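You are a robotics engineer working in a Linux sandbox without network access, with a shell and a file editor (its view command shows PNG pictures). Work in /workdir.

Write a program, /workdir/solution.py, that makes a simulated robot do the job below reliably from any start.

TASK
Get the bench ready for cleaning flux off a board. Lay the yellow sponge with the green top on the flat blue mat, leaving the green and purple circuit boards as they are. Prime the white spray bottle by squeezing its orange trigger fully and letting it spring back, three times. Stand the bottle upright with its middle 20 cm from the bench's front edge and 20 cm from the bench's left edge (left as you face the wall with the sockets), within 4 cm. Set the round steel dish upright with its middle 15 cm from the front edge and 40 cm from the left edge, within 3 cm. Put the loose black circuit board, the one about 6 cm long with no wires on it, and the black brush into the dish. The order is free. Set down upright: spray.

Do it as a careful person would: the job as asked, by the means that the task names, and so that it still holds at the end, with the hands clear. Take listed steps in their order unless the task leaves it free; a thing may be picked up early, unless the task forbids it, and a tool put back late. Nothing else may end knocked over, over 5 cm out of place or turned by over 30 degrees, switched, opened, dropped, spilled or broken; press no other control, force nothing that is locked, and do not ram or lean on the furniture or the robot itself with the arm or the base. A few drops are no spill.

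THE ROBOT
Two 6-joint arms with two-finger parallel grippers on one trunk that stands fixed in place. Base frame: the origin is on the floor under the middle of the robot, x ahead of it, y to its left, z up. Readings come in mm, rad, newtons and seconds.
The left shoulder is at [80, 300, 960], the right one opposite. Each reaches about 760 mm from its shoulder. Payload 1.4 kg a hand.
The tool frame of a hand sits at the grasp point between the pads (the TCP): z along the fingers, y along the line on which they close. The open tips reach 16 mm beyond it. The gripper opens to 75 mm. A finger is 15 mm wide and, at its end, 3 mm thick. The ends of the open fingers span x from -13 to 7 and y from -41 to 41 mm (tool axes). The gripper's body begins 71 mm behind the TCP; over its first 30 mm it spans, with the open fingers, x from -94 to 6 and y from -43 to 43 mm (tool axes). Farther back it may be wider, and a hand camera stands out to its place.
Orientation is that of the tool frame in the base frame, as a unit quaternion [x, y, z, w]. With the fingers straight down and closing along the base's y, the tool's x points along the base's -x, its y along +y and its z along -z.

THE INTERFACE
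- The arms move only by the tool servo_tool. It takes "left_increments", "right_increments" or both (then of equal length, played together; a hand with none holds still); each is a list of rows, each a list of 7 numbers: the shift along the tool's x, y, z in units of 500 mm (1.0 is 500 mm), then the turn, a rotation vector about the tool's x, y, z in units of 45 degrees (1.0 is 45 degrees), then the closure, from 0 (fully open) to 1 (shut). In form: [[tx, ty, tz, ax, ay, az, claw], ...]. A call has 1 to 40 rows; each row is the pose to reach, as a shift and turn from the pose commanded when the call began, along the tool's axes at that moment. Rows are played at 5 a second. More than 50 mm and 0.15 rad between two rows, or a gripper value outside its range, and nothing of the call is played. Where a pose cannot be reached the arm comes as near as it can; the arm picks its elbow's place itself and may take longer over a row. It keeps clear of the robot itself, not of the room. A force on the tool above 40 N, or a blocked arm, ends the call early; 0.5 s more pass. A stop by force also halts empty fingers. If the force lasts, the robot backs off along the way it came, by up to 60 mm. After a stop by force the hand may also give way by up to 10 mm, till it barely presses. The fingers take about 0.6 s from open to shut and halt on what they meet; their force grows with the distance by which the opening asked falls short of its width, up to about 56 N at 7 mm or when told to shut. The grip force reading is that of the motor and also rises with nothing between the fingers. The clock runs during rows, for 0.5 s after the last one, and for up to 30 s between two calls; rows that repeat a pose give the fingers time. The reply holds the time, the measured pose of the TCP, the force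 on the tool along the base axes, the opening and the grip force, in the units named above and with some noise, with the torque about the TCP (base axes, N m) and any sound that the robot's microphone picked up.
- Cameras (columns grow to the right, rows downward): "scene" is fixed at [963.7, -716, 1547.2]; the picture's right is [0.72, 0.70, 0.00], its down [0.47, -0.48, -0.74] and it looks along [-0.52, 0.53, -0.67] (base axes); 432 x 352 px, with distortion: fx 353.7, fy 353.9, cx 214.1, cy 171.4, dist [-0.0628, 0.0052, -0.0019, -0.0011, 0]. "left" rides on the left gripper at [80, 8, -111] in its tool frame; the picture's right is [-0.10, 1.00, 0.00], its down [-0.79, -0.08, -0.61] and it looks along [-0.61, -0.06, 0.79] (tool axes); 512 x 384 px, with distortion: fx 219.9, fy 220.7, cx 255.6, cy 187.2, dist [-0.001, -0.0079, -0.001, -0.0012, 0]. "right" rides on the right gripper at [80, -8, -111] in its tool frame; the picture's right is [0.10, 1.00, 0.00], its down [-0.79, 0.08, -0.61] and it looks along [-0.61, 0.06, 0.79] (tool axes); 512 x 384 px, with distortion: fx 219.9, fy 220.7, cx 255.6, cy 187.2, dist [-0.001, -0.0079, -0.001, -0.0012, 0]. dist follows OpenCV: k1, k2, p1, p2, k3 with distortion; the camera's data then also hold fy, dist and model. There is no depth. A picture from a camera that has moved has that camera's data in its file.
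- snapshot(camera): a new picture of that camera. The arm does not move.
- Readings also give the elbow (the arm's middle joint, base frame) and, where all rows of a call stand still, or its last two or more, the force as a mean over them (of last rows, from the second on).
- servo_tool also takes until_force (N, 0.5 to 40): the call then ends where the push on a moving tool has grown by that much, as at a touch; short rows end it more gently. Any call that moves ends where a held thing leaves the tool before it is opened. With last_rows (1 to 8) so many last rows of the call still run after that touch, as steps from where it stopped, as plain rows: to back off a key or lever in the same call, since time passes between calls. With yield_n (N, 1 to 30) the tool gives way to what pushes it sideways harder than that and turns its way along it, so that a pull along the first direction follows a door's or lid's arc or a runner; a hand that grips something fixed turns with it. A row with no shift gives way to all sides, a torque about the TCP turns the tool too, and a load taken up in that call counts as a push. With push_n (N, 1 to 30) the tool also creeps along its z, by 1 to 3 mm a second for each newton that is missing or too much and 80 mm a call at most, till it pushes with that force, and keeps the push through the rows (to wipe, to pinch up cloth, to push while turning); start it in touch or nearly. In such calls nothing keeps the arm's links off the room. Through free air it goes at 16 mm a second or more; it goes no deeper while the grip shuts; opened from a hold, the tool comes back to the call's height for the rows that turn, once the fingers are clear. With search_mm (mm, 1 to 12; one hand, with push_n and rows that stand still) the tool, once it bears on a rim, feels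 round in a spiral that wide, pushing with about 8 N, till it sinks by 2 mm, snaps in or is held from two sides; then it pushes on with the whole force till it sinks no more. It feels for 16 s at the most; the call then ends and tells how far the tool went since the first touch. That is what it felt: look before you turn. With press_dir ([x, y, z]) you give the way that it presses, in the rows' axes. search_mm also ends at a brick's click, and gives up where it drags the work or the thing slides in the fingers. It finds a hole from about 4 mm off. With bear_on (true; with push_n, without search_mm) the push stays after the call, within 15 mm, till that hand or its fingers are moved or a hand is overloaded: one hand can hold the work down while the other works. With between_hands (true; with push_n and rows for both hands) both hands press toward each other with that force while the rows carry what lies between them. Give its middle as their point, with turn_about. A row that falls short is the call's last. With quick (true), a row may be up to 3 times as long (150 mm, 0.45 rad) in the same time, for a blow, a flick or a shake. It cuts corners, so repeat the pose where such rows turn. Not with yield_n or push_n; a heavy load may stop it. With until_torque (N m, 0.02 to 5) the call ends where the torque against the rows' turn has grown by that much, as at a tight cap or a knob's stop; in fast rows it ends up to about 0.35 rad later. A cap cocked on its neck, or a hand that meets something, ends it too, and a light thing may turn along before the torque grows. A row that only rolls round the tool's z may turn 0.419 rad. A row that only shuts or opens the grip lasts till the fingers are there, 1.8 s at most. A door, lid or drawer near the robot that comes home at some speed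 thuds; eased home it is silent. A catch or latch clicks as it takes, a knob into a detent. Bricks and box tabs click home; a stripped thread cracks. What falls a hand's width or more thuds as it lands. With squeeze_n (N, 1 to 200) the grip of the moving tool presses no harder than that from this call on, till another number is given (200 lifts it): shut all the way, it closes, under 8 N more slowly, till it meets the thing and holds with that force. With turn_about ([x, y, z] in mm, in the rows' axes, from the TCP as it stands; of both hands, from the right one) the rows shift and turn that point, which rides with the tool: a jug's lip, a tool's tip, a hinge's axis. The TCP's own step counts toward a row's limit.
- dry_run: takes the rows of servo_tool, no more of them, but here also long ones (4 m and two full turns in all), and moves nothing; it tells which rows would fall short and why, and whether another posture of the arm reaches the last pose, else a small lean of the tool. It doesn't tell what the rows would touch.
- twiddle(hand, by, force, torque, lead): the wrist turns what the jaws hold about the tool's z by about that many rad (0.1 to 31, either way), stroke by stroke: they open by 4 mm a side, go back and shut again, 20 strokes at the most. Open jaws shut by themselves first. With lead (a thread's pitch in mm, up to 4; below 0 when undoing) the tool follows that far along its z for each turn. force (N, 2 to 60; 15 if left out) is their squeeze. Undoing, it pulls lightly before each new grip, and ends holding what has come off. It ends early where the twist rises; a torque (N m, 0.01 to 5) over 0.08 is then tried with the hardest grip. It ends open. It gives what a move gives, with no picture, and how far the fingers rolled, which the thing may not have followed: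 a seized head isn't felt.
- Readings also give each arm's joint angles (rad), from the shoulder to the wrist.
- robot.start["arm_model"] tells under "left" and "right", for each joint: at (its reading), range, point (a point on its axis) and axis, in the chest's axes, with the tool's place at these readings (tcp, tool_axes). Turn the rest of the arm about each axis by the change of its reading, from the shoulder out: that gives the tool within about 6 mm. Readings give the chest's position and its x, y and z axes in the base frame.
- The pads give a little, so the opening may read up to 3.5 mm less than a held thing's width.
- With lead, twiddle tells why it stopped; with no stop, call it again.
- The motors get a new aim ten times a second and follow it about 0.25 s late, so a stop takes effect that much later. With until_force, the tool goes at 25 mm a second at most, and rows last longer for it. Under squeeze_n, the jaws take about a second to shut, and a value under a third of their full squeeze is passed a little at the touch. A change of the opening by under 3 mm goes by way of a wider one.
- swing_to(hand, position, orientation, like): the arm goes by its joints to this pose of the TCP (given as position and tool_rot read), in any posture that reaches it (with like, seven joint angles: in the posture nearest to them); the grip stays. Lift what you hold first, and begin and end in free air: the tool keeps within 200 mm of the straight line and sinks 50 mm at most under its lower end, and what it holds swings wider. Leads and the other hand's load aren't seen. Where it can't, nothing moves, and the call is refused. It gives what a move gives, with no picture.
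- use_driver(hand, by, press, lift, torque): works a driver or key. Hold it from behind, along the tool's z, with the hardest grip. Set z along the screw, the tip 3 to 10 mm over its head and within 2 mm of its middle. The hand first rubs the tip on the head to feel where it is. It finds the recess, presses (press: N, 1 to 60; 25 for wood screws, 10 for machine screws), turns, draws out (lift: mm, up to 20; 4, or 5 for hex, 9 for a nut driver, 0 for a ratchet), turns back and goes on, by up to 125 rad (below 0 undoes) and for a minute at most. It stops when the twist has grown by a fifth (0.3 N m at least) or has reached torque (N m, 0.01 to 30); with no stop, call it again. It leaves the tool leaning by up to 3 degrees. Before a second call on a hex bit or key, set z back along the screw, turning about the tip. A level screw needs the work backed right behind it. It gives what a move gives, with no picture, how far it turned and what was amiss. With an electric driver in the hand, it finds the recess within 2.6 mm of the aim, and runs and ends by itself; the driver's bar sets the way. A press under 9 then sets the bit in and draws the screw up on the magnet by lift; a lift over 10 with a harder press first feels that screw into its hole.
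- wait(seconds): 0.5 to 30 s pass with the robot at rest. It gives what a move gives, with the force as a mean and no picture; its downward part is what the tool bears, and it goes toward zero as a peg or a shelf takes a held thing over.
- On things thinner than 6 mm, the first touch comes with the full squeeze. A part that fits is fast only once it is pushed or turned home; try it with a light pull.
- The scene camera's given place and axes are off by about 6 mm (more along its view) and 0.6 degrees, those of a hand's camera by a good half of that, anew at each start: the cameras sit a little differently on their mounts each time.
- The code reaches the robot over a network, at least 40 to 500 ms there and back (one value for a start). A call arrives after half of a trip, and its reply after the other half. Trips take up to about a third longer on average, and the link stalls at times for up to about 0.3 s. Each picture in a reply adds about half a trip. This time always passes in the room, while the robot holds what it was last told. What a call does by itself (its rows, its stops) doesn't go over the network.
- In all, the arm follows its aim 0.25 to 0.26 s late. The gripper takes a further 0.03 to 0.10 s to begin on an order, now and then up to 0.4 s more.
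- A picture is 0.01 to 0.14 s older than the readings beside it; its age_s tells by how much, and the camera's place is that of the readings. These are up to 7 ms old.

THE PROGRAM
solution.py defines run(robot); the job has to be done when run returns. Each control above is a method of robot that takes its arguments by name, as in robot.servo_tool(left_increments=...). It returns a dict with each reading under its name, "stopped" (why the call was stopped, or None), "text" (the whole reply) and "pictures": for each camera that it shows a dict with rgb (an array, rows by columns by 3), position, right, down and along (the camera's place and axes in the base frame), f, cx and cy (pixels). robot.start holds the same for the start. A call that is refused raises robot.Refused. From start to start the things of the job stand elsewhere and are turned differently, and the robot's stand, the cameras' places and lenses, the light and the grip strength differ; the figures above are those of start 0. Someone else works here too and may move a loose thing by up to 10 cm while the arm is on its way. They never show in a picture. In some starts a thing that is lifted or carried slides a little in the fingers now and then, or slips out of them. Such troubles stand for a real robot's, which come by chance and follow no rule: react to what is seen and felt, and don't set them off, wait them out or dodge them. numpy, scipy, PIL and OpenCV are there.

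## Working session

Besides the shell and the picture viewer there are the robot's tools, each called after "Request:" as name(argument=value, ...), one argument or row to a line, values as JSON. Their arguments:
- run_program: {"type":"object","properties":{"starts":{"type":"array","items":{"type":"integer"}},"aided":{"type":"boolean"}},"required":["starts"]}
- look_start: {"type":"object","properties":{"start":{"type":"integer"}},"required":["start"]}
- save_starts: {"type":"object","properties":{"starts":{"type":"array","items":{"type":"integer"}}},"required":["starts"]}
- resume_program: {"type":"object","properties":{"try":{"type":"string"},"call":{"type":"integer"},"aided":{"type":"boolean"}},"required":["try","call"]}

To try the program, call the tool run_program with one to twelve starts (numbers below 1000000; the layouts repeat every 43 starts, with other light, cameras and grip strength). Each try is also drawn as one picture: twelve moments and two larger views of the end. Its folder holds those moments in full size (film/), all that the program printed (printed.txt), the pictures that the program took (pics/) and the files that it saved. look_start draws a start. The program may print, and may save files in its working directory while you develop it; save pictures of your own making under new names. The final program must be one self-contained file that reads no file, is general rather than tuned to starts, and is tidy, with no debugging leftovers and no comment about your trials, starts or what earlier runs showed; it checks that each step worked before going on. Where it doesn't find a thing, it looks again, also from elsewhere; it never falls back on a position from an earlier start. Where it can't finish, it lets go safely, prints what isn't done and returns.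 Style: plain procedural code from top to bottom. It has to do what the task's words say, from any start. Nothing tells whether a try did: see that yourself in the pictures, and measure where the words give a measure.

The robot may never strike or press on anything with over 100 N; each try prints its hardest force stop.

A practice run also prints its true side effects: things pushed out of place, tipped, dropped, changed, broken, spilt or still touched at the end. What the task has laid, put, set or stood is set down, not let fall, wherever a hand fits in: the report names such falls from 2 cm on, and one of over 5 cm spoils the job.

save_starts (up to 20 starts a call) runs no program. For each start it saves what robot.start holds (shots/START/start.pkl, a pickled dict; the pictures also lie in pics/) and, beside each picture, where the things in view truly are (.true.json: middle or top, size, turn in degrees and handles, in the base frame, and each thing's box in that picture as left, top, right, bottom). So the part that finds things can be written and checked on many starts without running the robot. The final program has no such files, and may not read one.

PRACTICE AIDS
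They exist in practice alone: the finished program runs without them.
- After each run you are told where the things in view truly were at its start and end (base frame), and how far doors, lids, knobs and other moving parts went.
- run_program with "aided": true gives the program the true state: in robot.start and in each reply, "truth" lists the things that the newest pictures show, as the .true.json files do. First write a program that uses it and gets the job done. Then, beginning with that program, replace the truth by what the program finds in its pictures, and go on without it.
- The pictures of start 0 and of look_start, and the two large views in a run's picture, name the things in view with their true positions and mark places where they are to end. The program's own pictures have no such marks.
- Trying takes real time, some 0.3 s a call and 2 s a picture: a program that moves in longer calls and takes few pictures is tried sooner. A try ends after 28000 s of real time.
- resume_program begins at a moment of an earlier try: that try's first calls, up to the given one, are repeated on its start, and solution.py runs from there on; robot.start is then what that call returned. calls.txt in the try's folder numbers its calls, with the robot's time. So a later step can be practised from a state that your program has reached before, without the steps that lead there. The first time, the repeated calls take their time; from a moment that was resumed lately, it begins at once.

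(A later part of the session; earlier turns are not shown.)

```bash
cd /workdir; cat src/30_pic.py src/40_bench.py
```

```text
# ---------------------------------------------------------------- pictures


def camera_axes(picture):
    u, _, v = np.linalg.svd(np.array([picture["right"], picture["down"], picture["along"]], float).T)
    return u @ v


def make_view(name, picture):
    """A picture with its lens and its camera's given place; a hand's camera is placed in the tool frame."""
    view = {"name": name, "rgb": picture["rgb"].astype(np.float32), "dist": np.array(picture.get("dist", np.zeros(5)), float),
            "K": np.array([[picture["f"], 0, picture["cx"]], [0, picture.get("fy", picture["f"]), picture["cy"]], [0, 0, 1]])}
    place, axes = np.array(picture["position"], float), camera_axes(picture)
    if name in SIDE:
        if name not in S["mount"]:
            p, R, _ = chain(name, joints(name))
            S["mount"][name] = R.T @ (place - p), R.T @ axes
        R = axes @ S["mount"][name][1].T
        view["q"] = angles(name, place - R @ S["mount"][name][0], R)[0]
        place, axes = S["mount"][name]
    view["given"] = place, axes
    view["place"], view["axes"] = camera_pose(view)
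    view["covered"] = robot_in(view)
    return view


def robot_in(view):
    """Which pixels show the robot's own arms and hands."""
    covered = np.zeros(view["rgb"].shape[:2], np.uint8)
    for hand in SIDE:
        p, R, arm = true_chain(hand, view["q"] if hand == view["name"] else joints(hand))
        balls = hand_balls(S["reply"][hand + "_grip_width"])
        points, radii = np.vstack([p + balls[:, :3] @ R.T, arm]), np.r_[balls[:, 3] + 4, np.full(len(arm), 40)]
        if hand == view["name"]:
            inward = np.array([0, (OPEN - S["reply"][hand + "_grip_width"]) / 2, 0])
            for outline, shift in zip(HAND_OUTLINE, (inward, -inward, 0)):
                cv2.fillPoly(covered, [np.round(project(view, p + (outline + shift) @ R.T)).astype(np.int32)], 1)
            covered = grown(covered, 13).astype(np.uint8)
            continue
        depths = (points - view["place"]) @ view["axes"][:, 2]
        for pixel, radius, depth in zip(np.round(project(view, points)).astype(int), radii, depths):
            if depth > radius:
                cv2.circle(covered, tuple(pixel.tolist()), int(view["K"][0, 0] * radius / depth) + 1, 1, -1)
    return covered > 0


def look(name):
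    return make_view(name, S["robot"].snapshot(camera=name)["pictures"][name])


def camera_pose(view, error=None):
    place, axes = view["given"]
    if view["name"] == "scene":
        error = S["scene"] if error is None else error
        return place + axes @ error[3:], axes @ spin(error[:3])
    error = S["arm"][view["name"]] if error is None else error
    p, R, _ = true_chain(view["name"], view["q"], error)
    return p + R @ (place + error[15:18]), R @ axes @ spin(error[12:15])


def project(view, points):
    """Pixels of points in space; what lies behind the camera comes out far outside the picture."""
    X = (np.asarray(points, float) - view["place"]) @ view["axes"]
    depth = np.maximum(X[..., 2], 1e-3)
    x, y = X[..., 0] / depth, X[..., 1] / depth
    k1, k2, p1, p2, k3 = view["dist"]
    r2 = np.minimum(x * x + y * y, 2.5)
    gain = 1 + k1 * r2 + k2 * r2 ** 2 + k3 * r2 ** 3
    tame = x * x + y * y < 2.5
    u = x * gain + tame * (2 * p1 * x * y + p2 * (r2 + 2 * x * x))
    v = y * gain + tame * (p1 * (r2 + 2 * y * y) + 2 * p2 * x * y)
    K = view["K"]
    return np.clip(np.stack([K[0, 0] * u + K[0, 2], K[1, 1] * v + K[1, 2]], -1), -9999, 9999)


def rays(view, pixels):
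    """Lines of sight of pixels, in the camera's axes, with depth 1."""
    flat = cv2.undistortPoints(np.asarray(pixels, float).reshape(-1, 1, 2), view["K"], view["dist"]).reshape(-1, 2)
    return np.c_[flat, np.ones(len(flat))]


def on_level(view, pixels, z):
    d = rays(view, pixels) @ view["axes"].T
    return view["place"] + d * ((z - view["place"][2]) / np.minimum(d[:, 2], -1e-3))[:, None]


def sample(image, pixels):
    at = [pixels[..., 1], pixels[..., 0]]
    if image.ndim == 2:
        return map_coordinates(image, at, order=1, mode="nearest")
    return np.stack([map_coordinates(image[..., k], at, order=1, mode="nearest") for k in range(3)], -1)


def in_sight(view, pixels):
    """Which pixels lie in the picture and are not covered."""
    rows, columns = view["rgb"].shape[:2]
    u, v = np.round(pixels[..., 0]).astype(int), np.round(pixels[..., 1]).astype(int)
    inside = (u >= 1) & (u < columns - 1) & (v >= 1) & (v < rows - 1)
    return inside & ~view["covered"][np.clip(v, 0, rows - 1), np.clip(u, 0, columns - 1)]


def top_view(view, z, low, high, step):
    """The picture laid on a level plane: colours, which of them are seen, and each one's place. Rows run along x."""
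    x, y = np.meshgrid(np.arange(low[0], high[0], step), np.arange(low[1], high[1], step), indexing="ij")
    places = np.stack([x, y, np.full(x.shape, z)], -1)
    pixels = project(view, places)
    return sample(view["rgb"], pixels), in_sight(view, pixels), places


def blobs(mask, least):
    """The connected parts of a mask, the largest first."""
    count, labels, stats, _ = cv2.connectedComponentsWithStats(mask.astype(np.uint8))
    order = 1 + np.argsort(-stats[1:, 4])
    return [labels == k for k in order if stats[k, 4] >= least]


def opened(mask, size):
    return cv2.morphologyEx(mask.astype(np.uint8), cv2.MORPH_OPEN, np.ones((size, size), np.uint8)) > 0


def closed(mask, size):
    return cv2.morphologyEx(mask.astype(np.uint8), cv2.MORPH_CLOSE, np.ones((size, size), np.uint8)) > 0


def grown(mask, size):
    return cv2.dilate(mask.astype(np.uint8), np.ones((size, size), np.uint8)) > 0


def box_of(points):
    """Middle and direction (x, y, yaw) of the smallest rectangle round points, and its length and width."""
    (x, y), (a, b), angle = cv2.minAreaRect(np.ascontiguousarray(points[:, :2], np.float32))
    yaw = np.radians(angle) + (np.pi / 2 if b > a else 0)
    return np.array([x, y, wrap(yaw, np.pi)]), max(a, b), min(a, b)


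def corners(pose, size, z):
    signs = np.array([[1, 1], [-1, 1], [-1, -1], [1, -1]])
    return np.c_[pose[:2] + (signs * size / 2) @ turn(2, pose[2])[:2, :2].T, np.full(4, z)]


def edge_points(view, image, a, b, inner, reach, count=12):
    """Pixels near the line from a to b where the image brightens most sharply on the way out from the inner point."""
    line = np.linspace(a, b, count + 2)[1:-1]
    along = (b - a) / np.linalg.norm(b - a)
    outward = np.cross(along, UP) * np.sign(np.cross(along, UP) @ (a - inner))
    middle = project(view, line)
    tangent = project(view, line + along) - middle
    normal = tangent[:, ::-1] * [1, -1] / (np.linalg.norm(tangent, axis=1)[:, None] + 1e-9)
    normal *= np.sign((normal * (project(view, line + outward) - middle)).sum(1))[:, None]
    steps = np.arange(-reach - 1.5, reach + 1.6, 0.25)
    across = middle[:, None] + steps[:, None] * normal[:, None]
    slope = 4 * np.gradient(sample(image, across), axis=1)
    found = []
    for k in np.flatnonzero(in_sight(view, across).all(1)):
        j = slope[k].argmax()
        if 6 <= j < len(steps) - 6 and slope[k, j] > 6:
            weight = np.maximum(slope[k, j - 5:j + 6] - 0.4 * slope[k, j], 0)
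            found.append(weight @ across[k, j - 5:j + 6] / weight.sum())
    return np.reshape(found, (-1, 2))


def hue_of(rgb):
    """Hue (degrees), saturation and brightness."""
    hsv = cv2.cvtColor(np.ascontiguousarray(rgb, np.float32), cv2.COLOR_RGB2HSV)
    return hsv[..., 0], hsv[..., 1], hsv[..., 2]


def mat_blue(rgb):
    hue, saturation, value = hue_of(rgb)
    return (hue > 180) & (hue < 228) & (saturation > 0.16) & (value > 45)


# ---------------------------------------------------------------- the bench, the mat and the arms' errors


def find_mat(view):
    """The mat's middle and direction, or None."""
    rgb, seen, places = top_view(view, MAT_TOP, (250, -600), (1000, 600), 2.0)
    for blob in blobs(opened(mat_blue(rgb) & seen, 5), 3000):
        pose, length, width = box_of(places[blob])
        if abs(length - MAT_SIZE[0]) < 25 and abs(width - MAT_SIZE[1]) < 25:
            return pose
    return None


def rim_strength(view, places, outward):
    """How much places look like the bench's dark rim, and which of them are seen."""
    gray = np.log(view["rgb"].mean(2) + 10)
    inside, on, outside = [sample(gray, project(view, places + k * outward)) for k in (-7, 0, 7)]
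    sharp = np.abs(inside + outside - 2 * on) + 0.5 * np.abs(inside - outside)
    seen = in_sight(view, project(view, places))
    return np.minimum(sharp * (inside > on), 0.35) * seen, seen


def find_front(view, mat):
    """A point on the bench's front edge, just left of the mat, and the direction toward the bench's back; or None."""
    best, found = 0.1, None
    for yaw in np.radians(np.arange(-12, 12.1, 0.5)):
        back, left = heading(yaw), heading(yaw + np.pi / 2)
        starts = np.r_[mat[:2], BENCH] + 150 * left - np.arange(100, mat[0] - 200, 2.0)[:, None] * back
        strength, seen = rim_strength(view, starts[:, None] - np.linspace(0, 750, 90)[:, None] * left, -back)
        score = strength.sum(1) / np.maximum(seen.sum(1), 45)
        if score.max() > best:
            best, found = score.max(), np.r_[starts[score.argmax(), :2], yaw]
    return found


def find_corner(views):
    """Where the front edge ends and a second edge runs back from it, in all views together; or None."""
    back, left = heading(S["bench"][2]), heading(S["bench"][2] + np.pi / 2)
    starts = on_bench(0, 100) + np.arange(0, 700, 2.0)[:, None] * left
    front = np.sum([rim_strength(view, starts, -back) for view in views], 0)
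    front = front[0] / np.maximum(front[1], 1)
    side = np.sum([rim_strength(view, starts[:, None] + np.linspace(5, 400, 60)[:, None] * back, left) for view in views], (0, 3))
    side = side[0] / np.maximum(side[1], 60)
    score = [side[k] * (front[k - 30:k].mean() - front[k:k + 30].mean()) for k in range(30, len(starts) - 30)]
    return np.r_[starts[30 + np.argmax(score), :2], S["bench"][2]] if max(score) > 0.005 else None


def on_bench(from_front, from_left, bench=None):
    bench = S["bench"] if bench is None else bench
    return np.r_[bench[:2], BENCH] + from_front * heading(bench[2]) + from_left * heading(bench[2] - np.pi / 2)


def guide_lines(mat, bench, eye):
    """The mat's four edges as they stand out against the bench from the eye, and the bench's front and left edge."""
    a = corners(mat, MAT_SIZE, MAT_TOP)
    lines = np.stack([a, np.roll(a, -1, 0)], 1)
    middles = lines.mean(1)
    lines[((middles - a.mean(0)) * (eye - middles))[:, :2].sum(1) > 0, :, 2] = BENCH + 1
    ends = [on_bench(0, 1000, bench), on_bench(0, 0, bench), on_bench(450, 0, bench)]
    return np.concatenate([lines, [ends[:2], ends[1:]]])


def trace_guides(view, reach):
    """For each guide line, the lines of sight to points on it."""
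    smooth = cv2.GaussianBlur(view["rgb"], (0, 0), 0.6)
    lines = guide_lines(S["mat"], S["bench"], view["place"])
    inner = np.r_[S["mat"][:2], BENCH]
    found = [edge_points(view, smooth[..., 0], a, b, inner, reach) for a, b in lines[:4]]
    found += [edge_points(view, -smooth.mean(2), a, b, inner, reach, 24) for a, b in lines[4:]]
    return [rays(view, pixels) if len(pixels) >= 3 else np.zeros((0, 3)) for pixels in found]


def find_fingertips(views):
    """Lines of sight to the two open fingertips, which stay dark in all pictures of a hand's camera."""
    bright = np.sort([view["rgb"].mean(2) for view in views], 0)[-2:].mean(0)
    rows, columns = bright.shape
    band = bright[int(0.36 * rows):int(0.55 * rows), int(0.3 * columns):int(0.7 * columns)]
    level = 0.55 * np.percentile(band, 8) + 0.45 * np.percentile(band, 60)
    place, axes = views[0]["given"]
    own = dict(views[0], place=place, axes=axes)
    tips = []
    for u, v in np.round(project(own, FINGERTIPS)).astype(int):
        patch = cv2.resize(bright[v - 12:v + 12, u - 12:u + 12], None, fx=4, fy=4, interpolation=cv2.INTER_LINEAR)
        dark = blobs(patch < level, 100)
        if not dark:
            tips.append([u, v])
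            continue
        row, column = np.nonzero(dark[0])
        tips.append([u - 12.375 + column[row < row.min() + 8].mean() / 4, v - 12.5 + row.min() / 4])
    return rays(own, tips)


def adjust(views, tips, misfit):
    """Finds the errors of arms and cameras and the places of mat and bench that fit all views best."""
    start = np.concatenate([S["arm"]["left"], S["arm"]["right"], S["scene"], S["mat"], S["bench"]])
    mean = np.concatenate([ARM_MEAN, ARM_MEAN, np.zeros(6), S["mat"], S["bench"]])
    spread = np.concatenate([ARM_SPREAD, ARM_SPREAD, [0.007] * 3 + [3, 3, 6], [30, 30, 0.1] * 2])
    part = {"left": slice(0, 18), "right": slice(18, 36), "scene": slice(36, 42)}
    known = {}

    def residuals(scaled):
        x = mean + scaled * spread
        out = []
        for k, view in enumerate(views):
            error = x[part[view["name"]]]
            key = (k, error.tobytes(), x[42:].tobytes())
            if key not in known:
                off = misfit(view, *camera_pose(view, error), x[42:45], x[45:48])
                known[key] = off / (1 + off ** 2) ** 0.3
            out.append(known[key])
        for hand, sight in tips.items():
            error, (place, axes) = x[part[hand]], S["mount"][hand]
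            X = (FINGERTIPS - place - error[15:18]) @ axes @ spin(error[12:15])
            out.append(500 * (X / X[:, 2:] - sight)[:, :2].ravel())
        return np.concatenate(out + [scaled])

    x = mean + spread * least_squares(residuals, (start - mean) / spread, ftol=1e-4, max_nfev=20).x
    S["arm"], S["scene"], S["mat"], S["bench"] = {"left": x[:18], "right": x[18:36]}, x[36:42], x[42:45], x[45:48]
    for view in views:
        view["place"], view["axes"] = camera_pose(view)


def guide_misfit(view, place, axes, mat, bench):
    """How far (pixels) the traced points lie from their guide lines."""
    lines = guide_lines(mat, bench, view["place"])
    normals = np.cross(lines[:, 0] - place, lines[:, 1] - place) @ axes
    normals *= view["K"][0, 0] / np.hypot(normals[:, 0], normals[:, 1])[:, None]
    return np.concatenate([sights @ normal for sights, normal in zip(view["guides"], normals)])


def patch_misfit(view, place, axes, mat, bench):
    """How far (in steps of 4 pixels) the outline of the blue patch lies from that of the mat."""
    X = (corners(mat, MAT_SIZE, MAT_TOP) - place) @ axes
    ways = turn(2, np.arange(4) * np.pi / 4)[:, :2, 0].T
    wanted, found = X[:, :2] / X[:, 2:] @ ways, view["patch"][:, :2] @ ways
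    return np.r_[wanted.max(0) - found.max(0), wanted.min(0) - found.min(0)] * view["K"][0, 0] / 4


def calibrate(scene, views):
    """Fits the errors of arms and cameras to views of the mat and the bench's edges. Tells whether that worked."""
    tips = {hand: find_fingertips([view for view in views if view["name"] == hand]) for hand in SIDE}
    views = [scene] + views
    whole = []
    for view in views:
        view["place"], view["axes"] = camera_pose(view)
        outline = project(view, corners(S["mat"], MAT_SIZE, MAT_TOP))
        near = cv2.fillPoly(np.zeros(view["rgb"].shape[:2], np.uint8), [np.round(outline).astype(np.int32)], 1) > 0
        parts = [blob for blob in blobs(opened(mat_blue(view["rgb"]), 3), near.sum() / 3) if (blob & near).any()]
        if parts and in_sight(view, outline).all():
            view["patch"] = rays(view, np.argwhere(parts[0])[:, ::-1])
            whole.append(view)
    adjust(whole, tips, patch_misfit)
    for reach, edges in ((8, 5), (4, 5), (3, 6)):
        if edges == 6:
            corner = find_corner(views)
            if corner is None:
                return False
            S["bench"] = corner
        for view in views:
            view["place"], view["axes"] = camera_pose(view)
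            view["guides"] = trace_guides(view, min(reach, 4) if view is scene else reach)[:edges]
        adjust(views, tips, guide_misfit)
    for hand in SIDE:
        off = np.concatenate([guide_misfit(v, v["place"], v["axes"], S["mat"], S["bench"]) for v in views if v["name"] == hand])
        print("calibration", hand, len(off), np.median(np.abs(off)).round(2), np.percentile(np.abs(off), 90).round(2))
        if len(off) < 120 or np.median(np.abs(off)) > 0.8:
            return False
    return True


def survey_poses(hand, blank, seed):
    """Joint angles, far apart from each other, from which the hand's camera sees the whole mat or the bench's front."""
    rng = np.random.default_rng(seed)
    mat = corners(S["mat"], MAT_SIZE + 10, MAT_TOP)
    front = np.array([on_bench(0, k) for k in ((-230, -100, 30) if hand == "left" else (400, 550, 700))])
    pools = [[], []]
    for _ in range(6000):
        p = rng.uniform([230, foot(hand)[1] - 330, 870], [680, foot(hand)[1] + 200 + 130 * (hand == "right"), 1050])
        R = aim(rng.uniform(-1.2, 1.2), rng.uniform(-0.1, 1.1), rng.uniform(-1.3, 1.3))
        q, room = solve(hand, p, R)
        if room < 10 or R[2, 2] > -0.4:
            continue
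        view = dict(blank, q=q)
        view["place"], view["axes"] = camera_pose(view)
        for pool, marks in zip(pools, (mat, front)):
            X = (marks - view["place"]) @ view["axes"]
            u, v = X[:, 0] / np.maximum(X[:, 2], 1), X[:, 1] / np.maximum(X[:, 2], 1)
            framed = (X[:, 2] > 50) & (X[:, 2] < 600) & (np.abs(u) < 1.0) & (v > -0.72) & (v < -0.2 + 0.7 * np.maximum(np.abs(u) - 0.3, 0))
            if framed.all() and len(pool) < 60 and clearance(hand, q) > 45 and not hidden(view["place"], marks):
                pool.append(q)
    chosen = []
    for pool, count in zip(pools, (5, 3)):
        for _ in range(min(count, len(pool))):
            chosen.append(max(pool, key=lambda q: min([np.abs(q - other).sum() for other in chosen], default=q[1])))
    return sorted(chosen, key=lambda q: q[5])


def hidden(eye, marks):
    """Whether the bottle stands between the eye and any of the marks."""
    if "bottle" not in S["things"]:
        return False
    way = np.linspace(eye, np.vstack([marks, marks.mean(0)]), 40).reshape(-1, 3)
    return ((np.linalg.norm(way[:, :2] - S["things"]["bottle"][:2], axis=1) < 60) & (way[:, 2] < BENCH + 235)).any()


def survey(seed):
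    """Both hands look at the mat and the bench's edges, and the errors of arms and cameras are fitted to that."""
    views = []
    for hand in SIDE:
        own = [look(hand)]
        for q in survey_poses(hand, own[0], seed):
            if travel(hand, q):
                own.append(look(hand))
        park(hand)
        views += own
    S["debug views"] = views
    return calibrate(look("scene"), views)
```

```bash
cd /workdir; cat src/50_things.py src/60_view.py
```

```text
# ---------------------------------------------------------------- finding things


def prism(outline, width):
    """A convex part from its side outline (along, height) and its width."""
    return np.array([(x, side * width / 2, BENCH + z) for x, z in outline for side in (-1, 1)], float)


def block(x0, x1, width, z0, z1):
    return prism([(x0, z0), (x1, z0), (x1, z1), (x0, z1)], width)


def drum(radius, z0, z1):
    return np.vstack([radius * heading(np.arange(12) * np.pi / 6) + (BENCH + z) * UP for z in (z0, z1)])


# Each thing as convex parts, with whether each shows the thing's colour (0.5: it may); then its length, width and height from above.
MODELS = {
    "bottle": ([(drum(16, 163, 183), 1), (drum(10.5, 183, 196), 1), (block(45, 58, 16, 209, 225), 1),
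                (prism([(33, 202), (40, 203), (47, 178), (40, 177)], 13), 1), (prism([(40, 177), (47, 178), (45, 157), (39, 157)], 13), 1),
                (prism([(-33, 212), (-26, 222), (5, 224), (5, 196), (-18, 194)], 22), 0), (prism([(5, 224), (44, 226), (44, 208), (5, 196)], 22), 0),
                (prism([(-38, 184), (-33, 212), (-18, 194)], 20), 0), (drum(13, 138, 163), 0)], 36, 36, 173),
    "sponge": ([(block(-47, 47, 54, 25, 32), 1), (block(-42, 42, 64, 25, 32), 1)], 94, 64, 30),
    "board": ([(block(-26, 26, 28, 8.5, 11), 1), (block(-26, 26, 28, -4, 8), 0.5)], 52, 29, 9),
    "brush": ([(prism([(-68, 0), (-68, 5), (66, 21), (67, 16)], 10), 1), (prism([(37, 0), (68, 2), (66, 21), (35, 17)], 11), 1)], 136, 14, 10),
    "green": ([(block(-35, 35, 46, 4, 7), 1)], 70, 46, 6),
    "purple": ([(block(-22, 22, 32, 4, 6), 1)], 44, 32, 6)}
SURE = {"bottle": 0.55, "sponge": 0.8, "board": 0.6, "brush": 0.62, "green": 0.7, "purple": 0.6, "dish": 0.4}
RIM, RIM_TOP, FLOOR = 74.0, BENCH + 42, 68.0
HULLS = {"bottle": [drum(42, 0, 95), np.vstack([drum(42, 80, 95), drum(17, 140, 195)]), block(-40, 60, 24, 182, 226)], "dish": [drum(77, 0, 43)],
         "sponge": [block(-48, 48, 66, 0, 34)], "brush": [block(-70, 70, 14, 0, 20)], "board": [block(-27, 27, 30, 0, 13)],
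         "green": [block(-37, 37, 50, 4, 8)], "purple": [block(-24, 24, 36, 4, 7)]}
# What may hide a thing, or be taken for it.
HIDDEN_BY = {"bottle": [], "purple": ["bottle"], "green": ["bottle"], "sponge": ["bottle", "green"], "dish": ["bottle"],
             "brush": ["bottle", "sponge", "dish"], "board": ["bottle", "green", "purple", "sponge", "dish", "brush"]}


def ramp(values, low, high):
    return np.clip((values - low) / (high - low), 0, 1)


def colour_of(name, view):
    """How much each pixel shows the colour of a thing, from 0 to 1."""
    rgb = view["rgb"]
    hue, saturation, value = hue_of(rgb)
    pale = rgb[(saturation < 0.35) & (value > 60) & (value < 240)]
    hue, saturation, value = hue_of(rgb * (pale.mean() / pale.mean(0)) if len(pale) > 500 else rgb)
    if name in ("board", "brush"):
        size = 2 * int(view["K"][0, 0] * (35 / 800 if view["name"] == "scene" else 35 / 160)) + 1
        around = cv2.morphologyEx(cv2.blur(value, (3, 3)), cv2.MORPH_CLOSE, np.ones((size, size), np.uint8))
        levels = (0.55, 0.33) if view["name"] == "scene" else (0.35, 0.26)
        return ramp(value / (around + 1), *levels) * ramp(saturation * value, 45, 25)
    middle, spread, least = {"bottle": (31, 13, 0.4), "sponge": (130, 35, 0.15), "green": (135, 35, 0.15), "purple": (270, 35, 0.15)}[name]
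    return ramp(np.abs(hue - middle), spread + 6, spread) * ramp(saturation, least, 1.7 * least) * ramp(value, 10, 22)


def filled(image, size):
    """The image with its gaps up to this size closed."""
    padded = np.pad(image.astype(np.float32), size)
    return cv2.morphologyEx(padded, cv2.MORPH_CLOSE, cv2.getStructuringElement(cv2.MORPH_ELLIPSE, (size, size)))[size:-size, size:-size]


def speckled(view, pose):
    """How much a board's top shows bright parts among dark ones, from 0 to 1."""
    x, y = grid(np.linspace(-21, 21, 29), np.linspace(-9, 9, 13))
    gray = np.log(sample(view["rgb"], project(view, placed(np.c_[x, y, 0 * x + BENCH + 11], pose))).mean(-1) + 10)
    return ramp(np.percentile(gray, 90) - np.percentile(gray, 15), 0.2, 0.7)


def placed(points, pose, lift=0.0):
    return points @ turn(2, pose[2]).T + [pose[0], pose[1], lift]


def without(view, names):
    """The view with these things marked as hiding what lies behind them."""
    covered = view["covered"].astype(np.uint8)
    for name in names:
        for hull in HULLS[name] if name in S["things"] else []:
            pixels = project(view, placed(hull, S["things"][name]))
            if np.abs(pixels).max() < 3000:
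                cv2.fillConvexPoly(covered, cv2.convexHull(np.round(pixels).astype(np.int32)), 1)
    return dict(view, covered=covered > 0)


def matcher(name, view, colour, near):
    """A function that tells how well the thing, at a pose close to this one, covers its colour in the picture (0 to 1)."""
    parts = MODELS[name][0]
    lift = MAT_TOP - BENCH if name in ("sponge", "board", "brush") and on_mat(near) else 0.0
    around = placed(np.vstack([part for part, _ in parts]), near, lift)
    around = project(view, np.vstack([around + 16 * way for way in heading(np.arange(8) * np.pi / 4)]
                                     + [placed(drum(60, 157, 225), near)] * (name == "bottle")))
    corner, step = around.min(0), np.sqrt(np.prod(np.ptp(around, axis=0))) / 130 + 1e-3
    columns, rows = np.clip(np.ptp(around, axis=0) / step, 8, 500).astype(int)
    pixels = corner + step * np.stack(np.meshgrid(np.arange(columns), np.arange(rows)), -1)
    window = cv2.fillConvexPoly(np.zeros((rows, columns), np.uint8), cv2.convexHull(((around - corner) / step).astype(np.int32)), 1)
    seen = window * in_sight(view, pixels)
    shown = sample(colour, pixels) * seen
    if name == "board":
        shown = filled(shown, 31) * seen
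    blur = max(0.7 / step, 1.0)

    def match(pose):
        canvas = np.zeros((rows, columns), np.uint8)
        solids = [(placed(part, pose, lift), shade) for part, shade in parts]
        for points, shade in sorted(solids, key=lambda solid: -np.linalg.norm(solid[0].mean(0) - view["place"])):
            hull = cv2.convexHull(np.round(16 * (project(view, points) - corner) / step).clip(-30000, 30000).astype(np.int32))
            cv2.fillConvexPoly(canvas, hull, int(2 * shade), cv2.LINE_8, 4)
        drawn = cv2.GaussianBlur((canvas == 2).astype(np.float32), (0, 0), blur)
        whole, drawn, counted = (drawn ** 2).sum(), drawn * seen * (canvas != 1), shown * (canvas != 1)
        return 2 * (drawn * counted).sum() / (max((drawn ** 2).sum(), 0.7 * whole) + (counted ** 2).sum() + 1)

    return match


def rim_matcher(view):
    """As matcher, for the dish: how sharply its rim and the edge of its floor stand out."""
    gray = cv2.GaussianBlur(np.log(view["rgb"].mean(2) + 15), (0, 0), 0.7)
    slope = np.stack([cv2.Sobel(gray, cv2.CV_32F, 1, 0) / 8, cv2.Sobel(gray, cv2.CV_32F, 0, 1) / 8])
    slope /= np.hypot(*slope) + 0.04
    turned = [cv2.GaussianBlur(image, (0, 0), 0.7) for image in (slope[0] ** 2 - slope[1] ** 2, 2 * slope[0] * slope[1])]
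    ring = heading(np.arange(60) * np.pi / 30)

    def match(pose):
        total = 0.0
        for radius, z, weight in ((RIM, RIM_TOP, 0.65), (FLOOR, BENCH + 2, 0.35)):
            pixels = project(view, pose[..., None, :] * [1, 1, 0] + radius * ring + z * UP)
            tangent = np.roll(pixels, 1, -2) - np.roll(pixels, -1, -2)
            angle = 2 * np.arctan2(tangent[..., 1], tangent[..., 0])
            seen = in_sight(view, pixels)
            across = -np.cos(angle) * sample(turned[0], pixels) - np.sin(angle) * sample(turned[1], pixels)
            total += weight * (np.sign(across) * np.sqrt(np.abs(across)) * seen).sum(-1) / np.maximum(seen.sum(-1), 40)
        return total

    return match


def polish(match, pose, reach):
    """The pose near this one that matches best, and its match."""
    simplex = pose + reach * np.array([[0, 0, 0], [1, 0, 0], [0, 1, 0], [0, 0, 0.03]])
    best = minimize(lambda x: -match(x), pose, method="Nelder-Mead", options={"initial_simplex": simplex, "xatol": 0.1, "fatol": 1e-3, "maxfev": 120})
    return best.x, -best.fun


def on_mat(pose, margin=0.0):
    return "mat" in S and (np.abs((pose[:2] - S["mat"][:2]) @ turn(2, S["mat"][2])[:2, :2]) < MAT_SIZE / 2 - margin).all()


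def work_area(places):
    """Which places lie on the free part of the bench."""
    if "bench" not in S:
        return np.ones(places.shape[:-1], bool)
    back = (places[..., :2] - S["bench"][:2]) @ heading(S["bench"][2])[:2]
    return (back > -5) & (back < 430)


def peaks(score, count, apart):
    found = []
    for _ in range(count):
        row, column = np.unravel_index(score.argmax(), score.shape)
        found.append((row, column))
        score = score.copy()
        score[max(row - apart, 0):row + apart, max(column - apart, 0):column + apart] = -1
    return found


def guesses(name, view, colour, low, high):
    """Rough poses at which a patch of the thing's colour and size lies."""
    _, length, width, height = MODELS[name]
    flat, seen, places = top_view(dict(view, rgb=colour), BENCH + height, np.subtract(low, 90), np.add(high, 90), 3.0)
    flat = filled(flat * seen, 9 if name == "board" else 1)
    offsets = np.stack(np.meshgrid(*[np.arange(-81, 82, 3.0)] * 2, indexing="ij"), -1)
    yaws = np.arange(1 if name == "bottle" else 18) * np.pi / 18
    scores = []
    for yaw in yaws:
        out = (np.abs(offsets @ turn(2, yaw)[:2, :2]) - [length / 2, width / 2]).max(-1)
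        inner, outer = (out < 0).astype(np.float32), (out < 12).astype(np.float32)
        scores.append(2 * cv2.filter2D(flat, -1, inner) / (inner.sum() + cv2.filter2D(flat, -1, outer)))
    best = np.max(scores, 0) * work_area(places) * ((places[..., :2] >= low) & (places[..., :2] <= high)).all(-1)
    return [np.r_[places[at][:2], yaws[np.argmax(scores, 0)[at]]] for at in peaks(best, 6, 10) if best[at] > max(0.25, 0.7 * best.max())]


def locate(name, view, near=None, within=130.0):
    """The pose (x, y, yaw) of a thing in one picture and how well it matches; or None."""
    low, high = ((250, -750), (850, 600)) if near is None else (near[:2] - within, near[:2] + within)
    view, found = without(view, HIDDEN_BY[name]), []
    if name == "dish":
        match = rim_matcher(view)
        poses = np.stack(np.meshgrid(np.arange(low[0], high[0], 3.0), np.arange(low[1], high[1], 3.0), [0.0], indexing="ij"), -1)[:, :, 0]
        score = np.array([match(row) for row in poses]) * work_area(poses)
        found = [polish(match, poses[at], 2.0) for at in peaks(score, 4, 3)]
    else:
        colour = colour_of(name, view)
        for guess in guesses(name, view, colour, low, high):
            match = matcher(name, view, colour, guess)
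            turns = {"bottle": np.arange(8) * np.pi / 4, "brush": [0, np.pi]}.get(name, [0])
            tries = sorted([guess + [0, 0, angle] for angle in turns], key=match)[-3:]
            pose = max([polish(match, pose, 6.0) for pose in tries], key=lambda entry: entry[1])[0]
            pose, score = polish(matcher(name, view, colour, pose), pose, 2.0)
            found.append((pose, score * (speckled(view, pose) if name == "board" else 1.0)))
    return max([entry for entry in found if entry[1] > SURE[name] * S.get("lax", 1)], key=lambda entry: entry[1], default=None)


# ---------------------------------------------------------------- looking from close by


def viewpoints(name, spot):
    """Hands and joint angles from which a hand's camera sees a spot well, the best first."""
    found = []
    for hand in SIDE:
        place, axes = S["mount"][hand]
        sight = axes @ [0, -0.46, 1] / np.hypot(0.46, 1)
        swing, tilt, distance = grid(np.arange(-1.2, 1.3, 0.2), np.arange(-0.2, 1.2, 0.1), [200, 230, 270, 320])
        azimuth = np.arctan2(*(spot - foot(hand))[1::-1]) + swing
        R = aim(azimuth, tilt)
        eye = spot - distance[:, None] * (R @ sight)
        q, room = solve(hand, eye - R @ place, R)
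        cost = 0.3 * np.abs(swing) + distance / 200 + np.abs(tilt - (0.8 if name == "bottle" else 0.1))
        if name == "bottle":
            cost += 0.7 * np.abs(np.cos(azimuth - S["things"][name][2]))
        usable = (room > 10) & (clearance(hand, q) > 35)
        found += [(cost[k], hand, q[k]) for k in np.flatnonzero(usable) if name == "bottle" or not hidden(eye[k], spot[None])]
    return [entry[1:] for entry in sorted(found, key=lambda entry: entry[0])]
```

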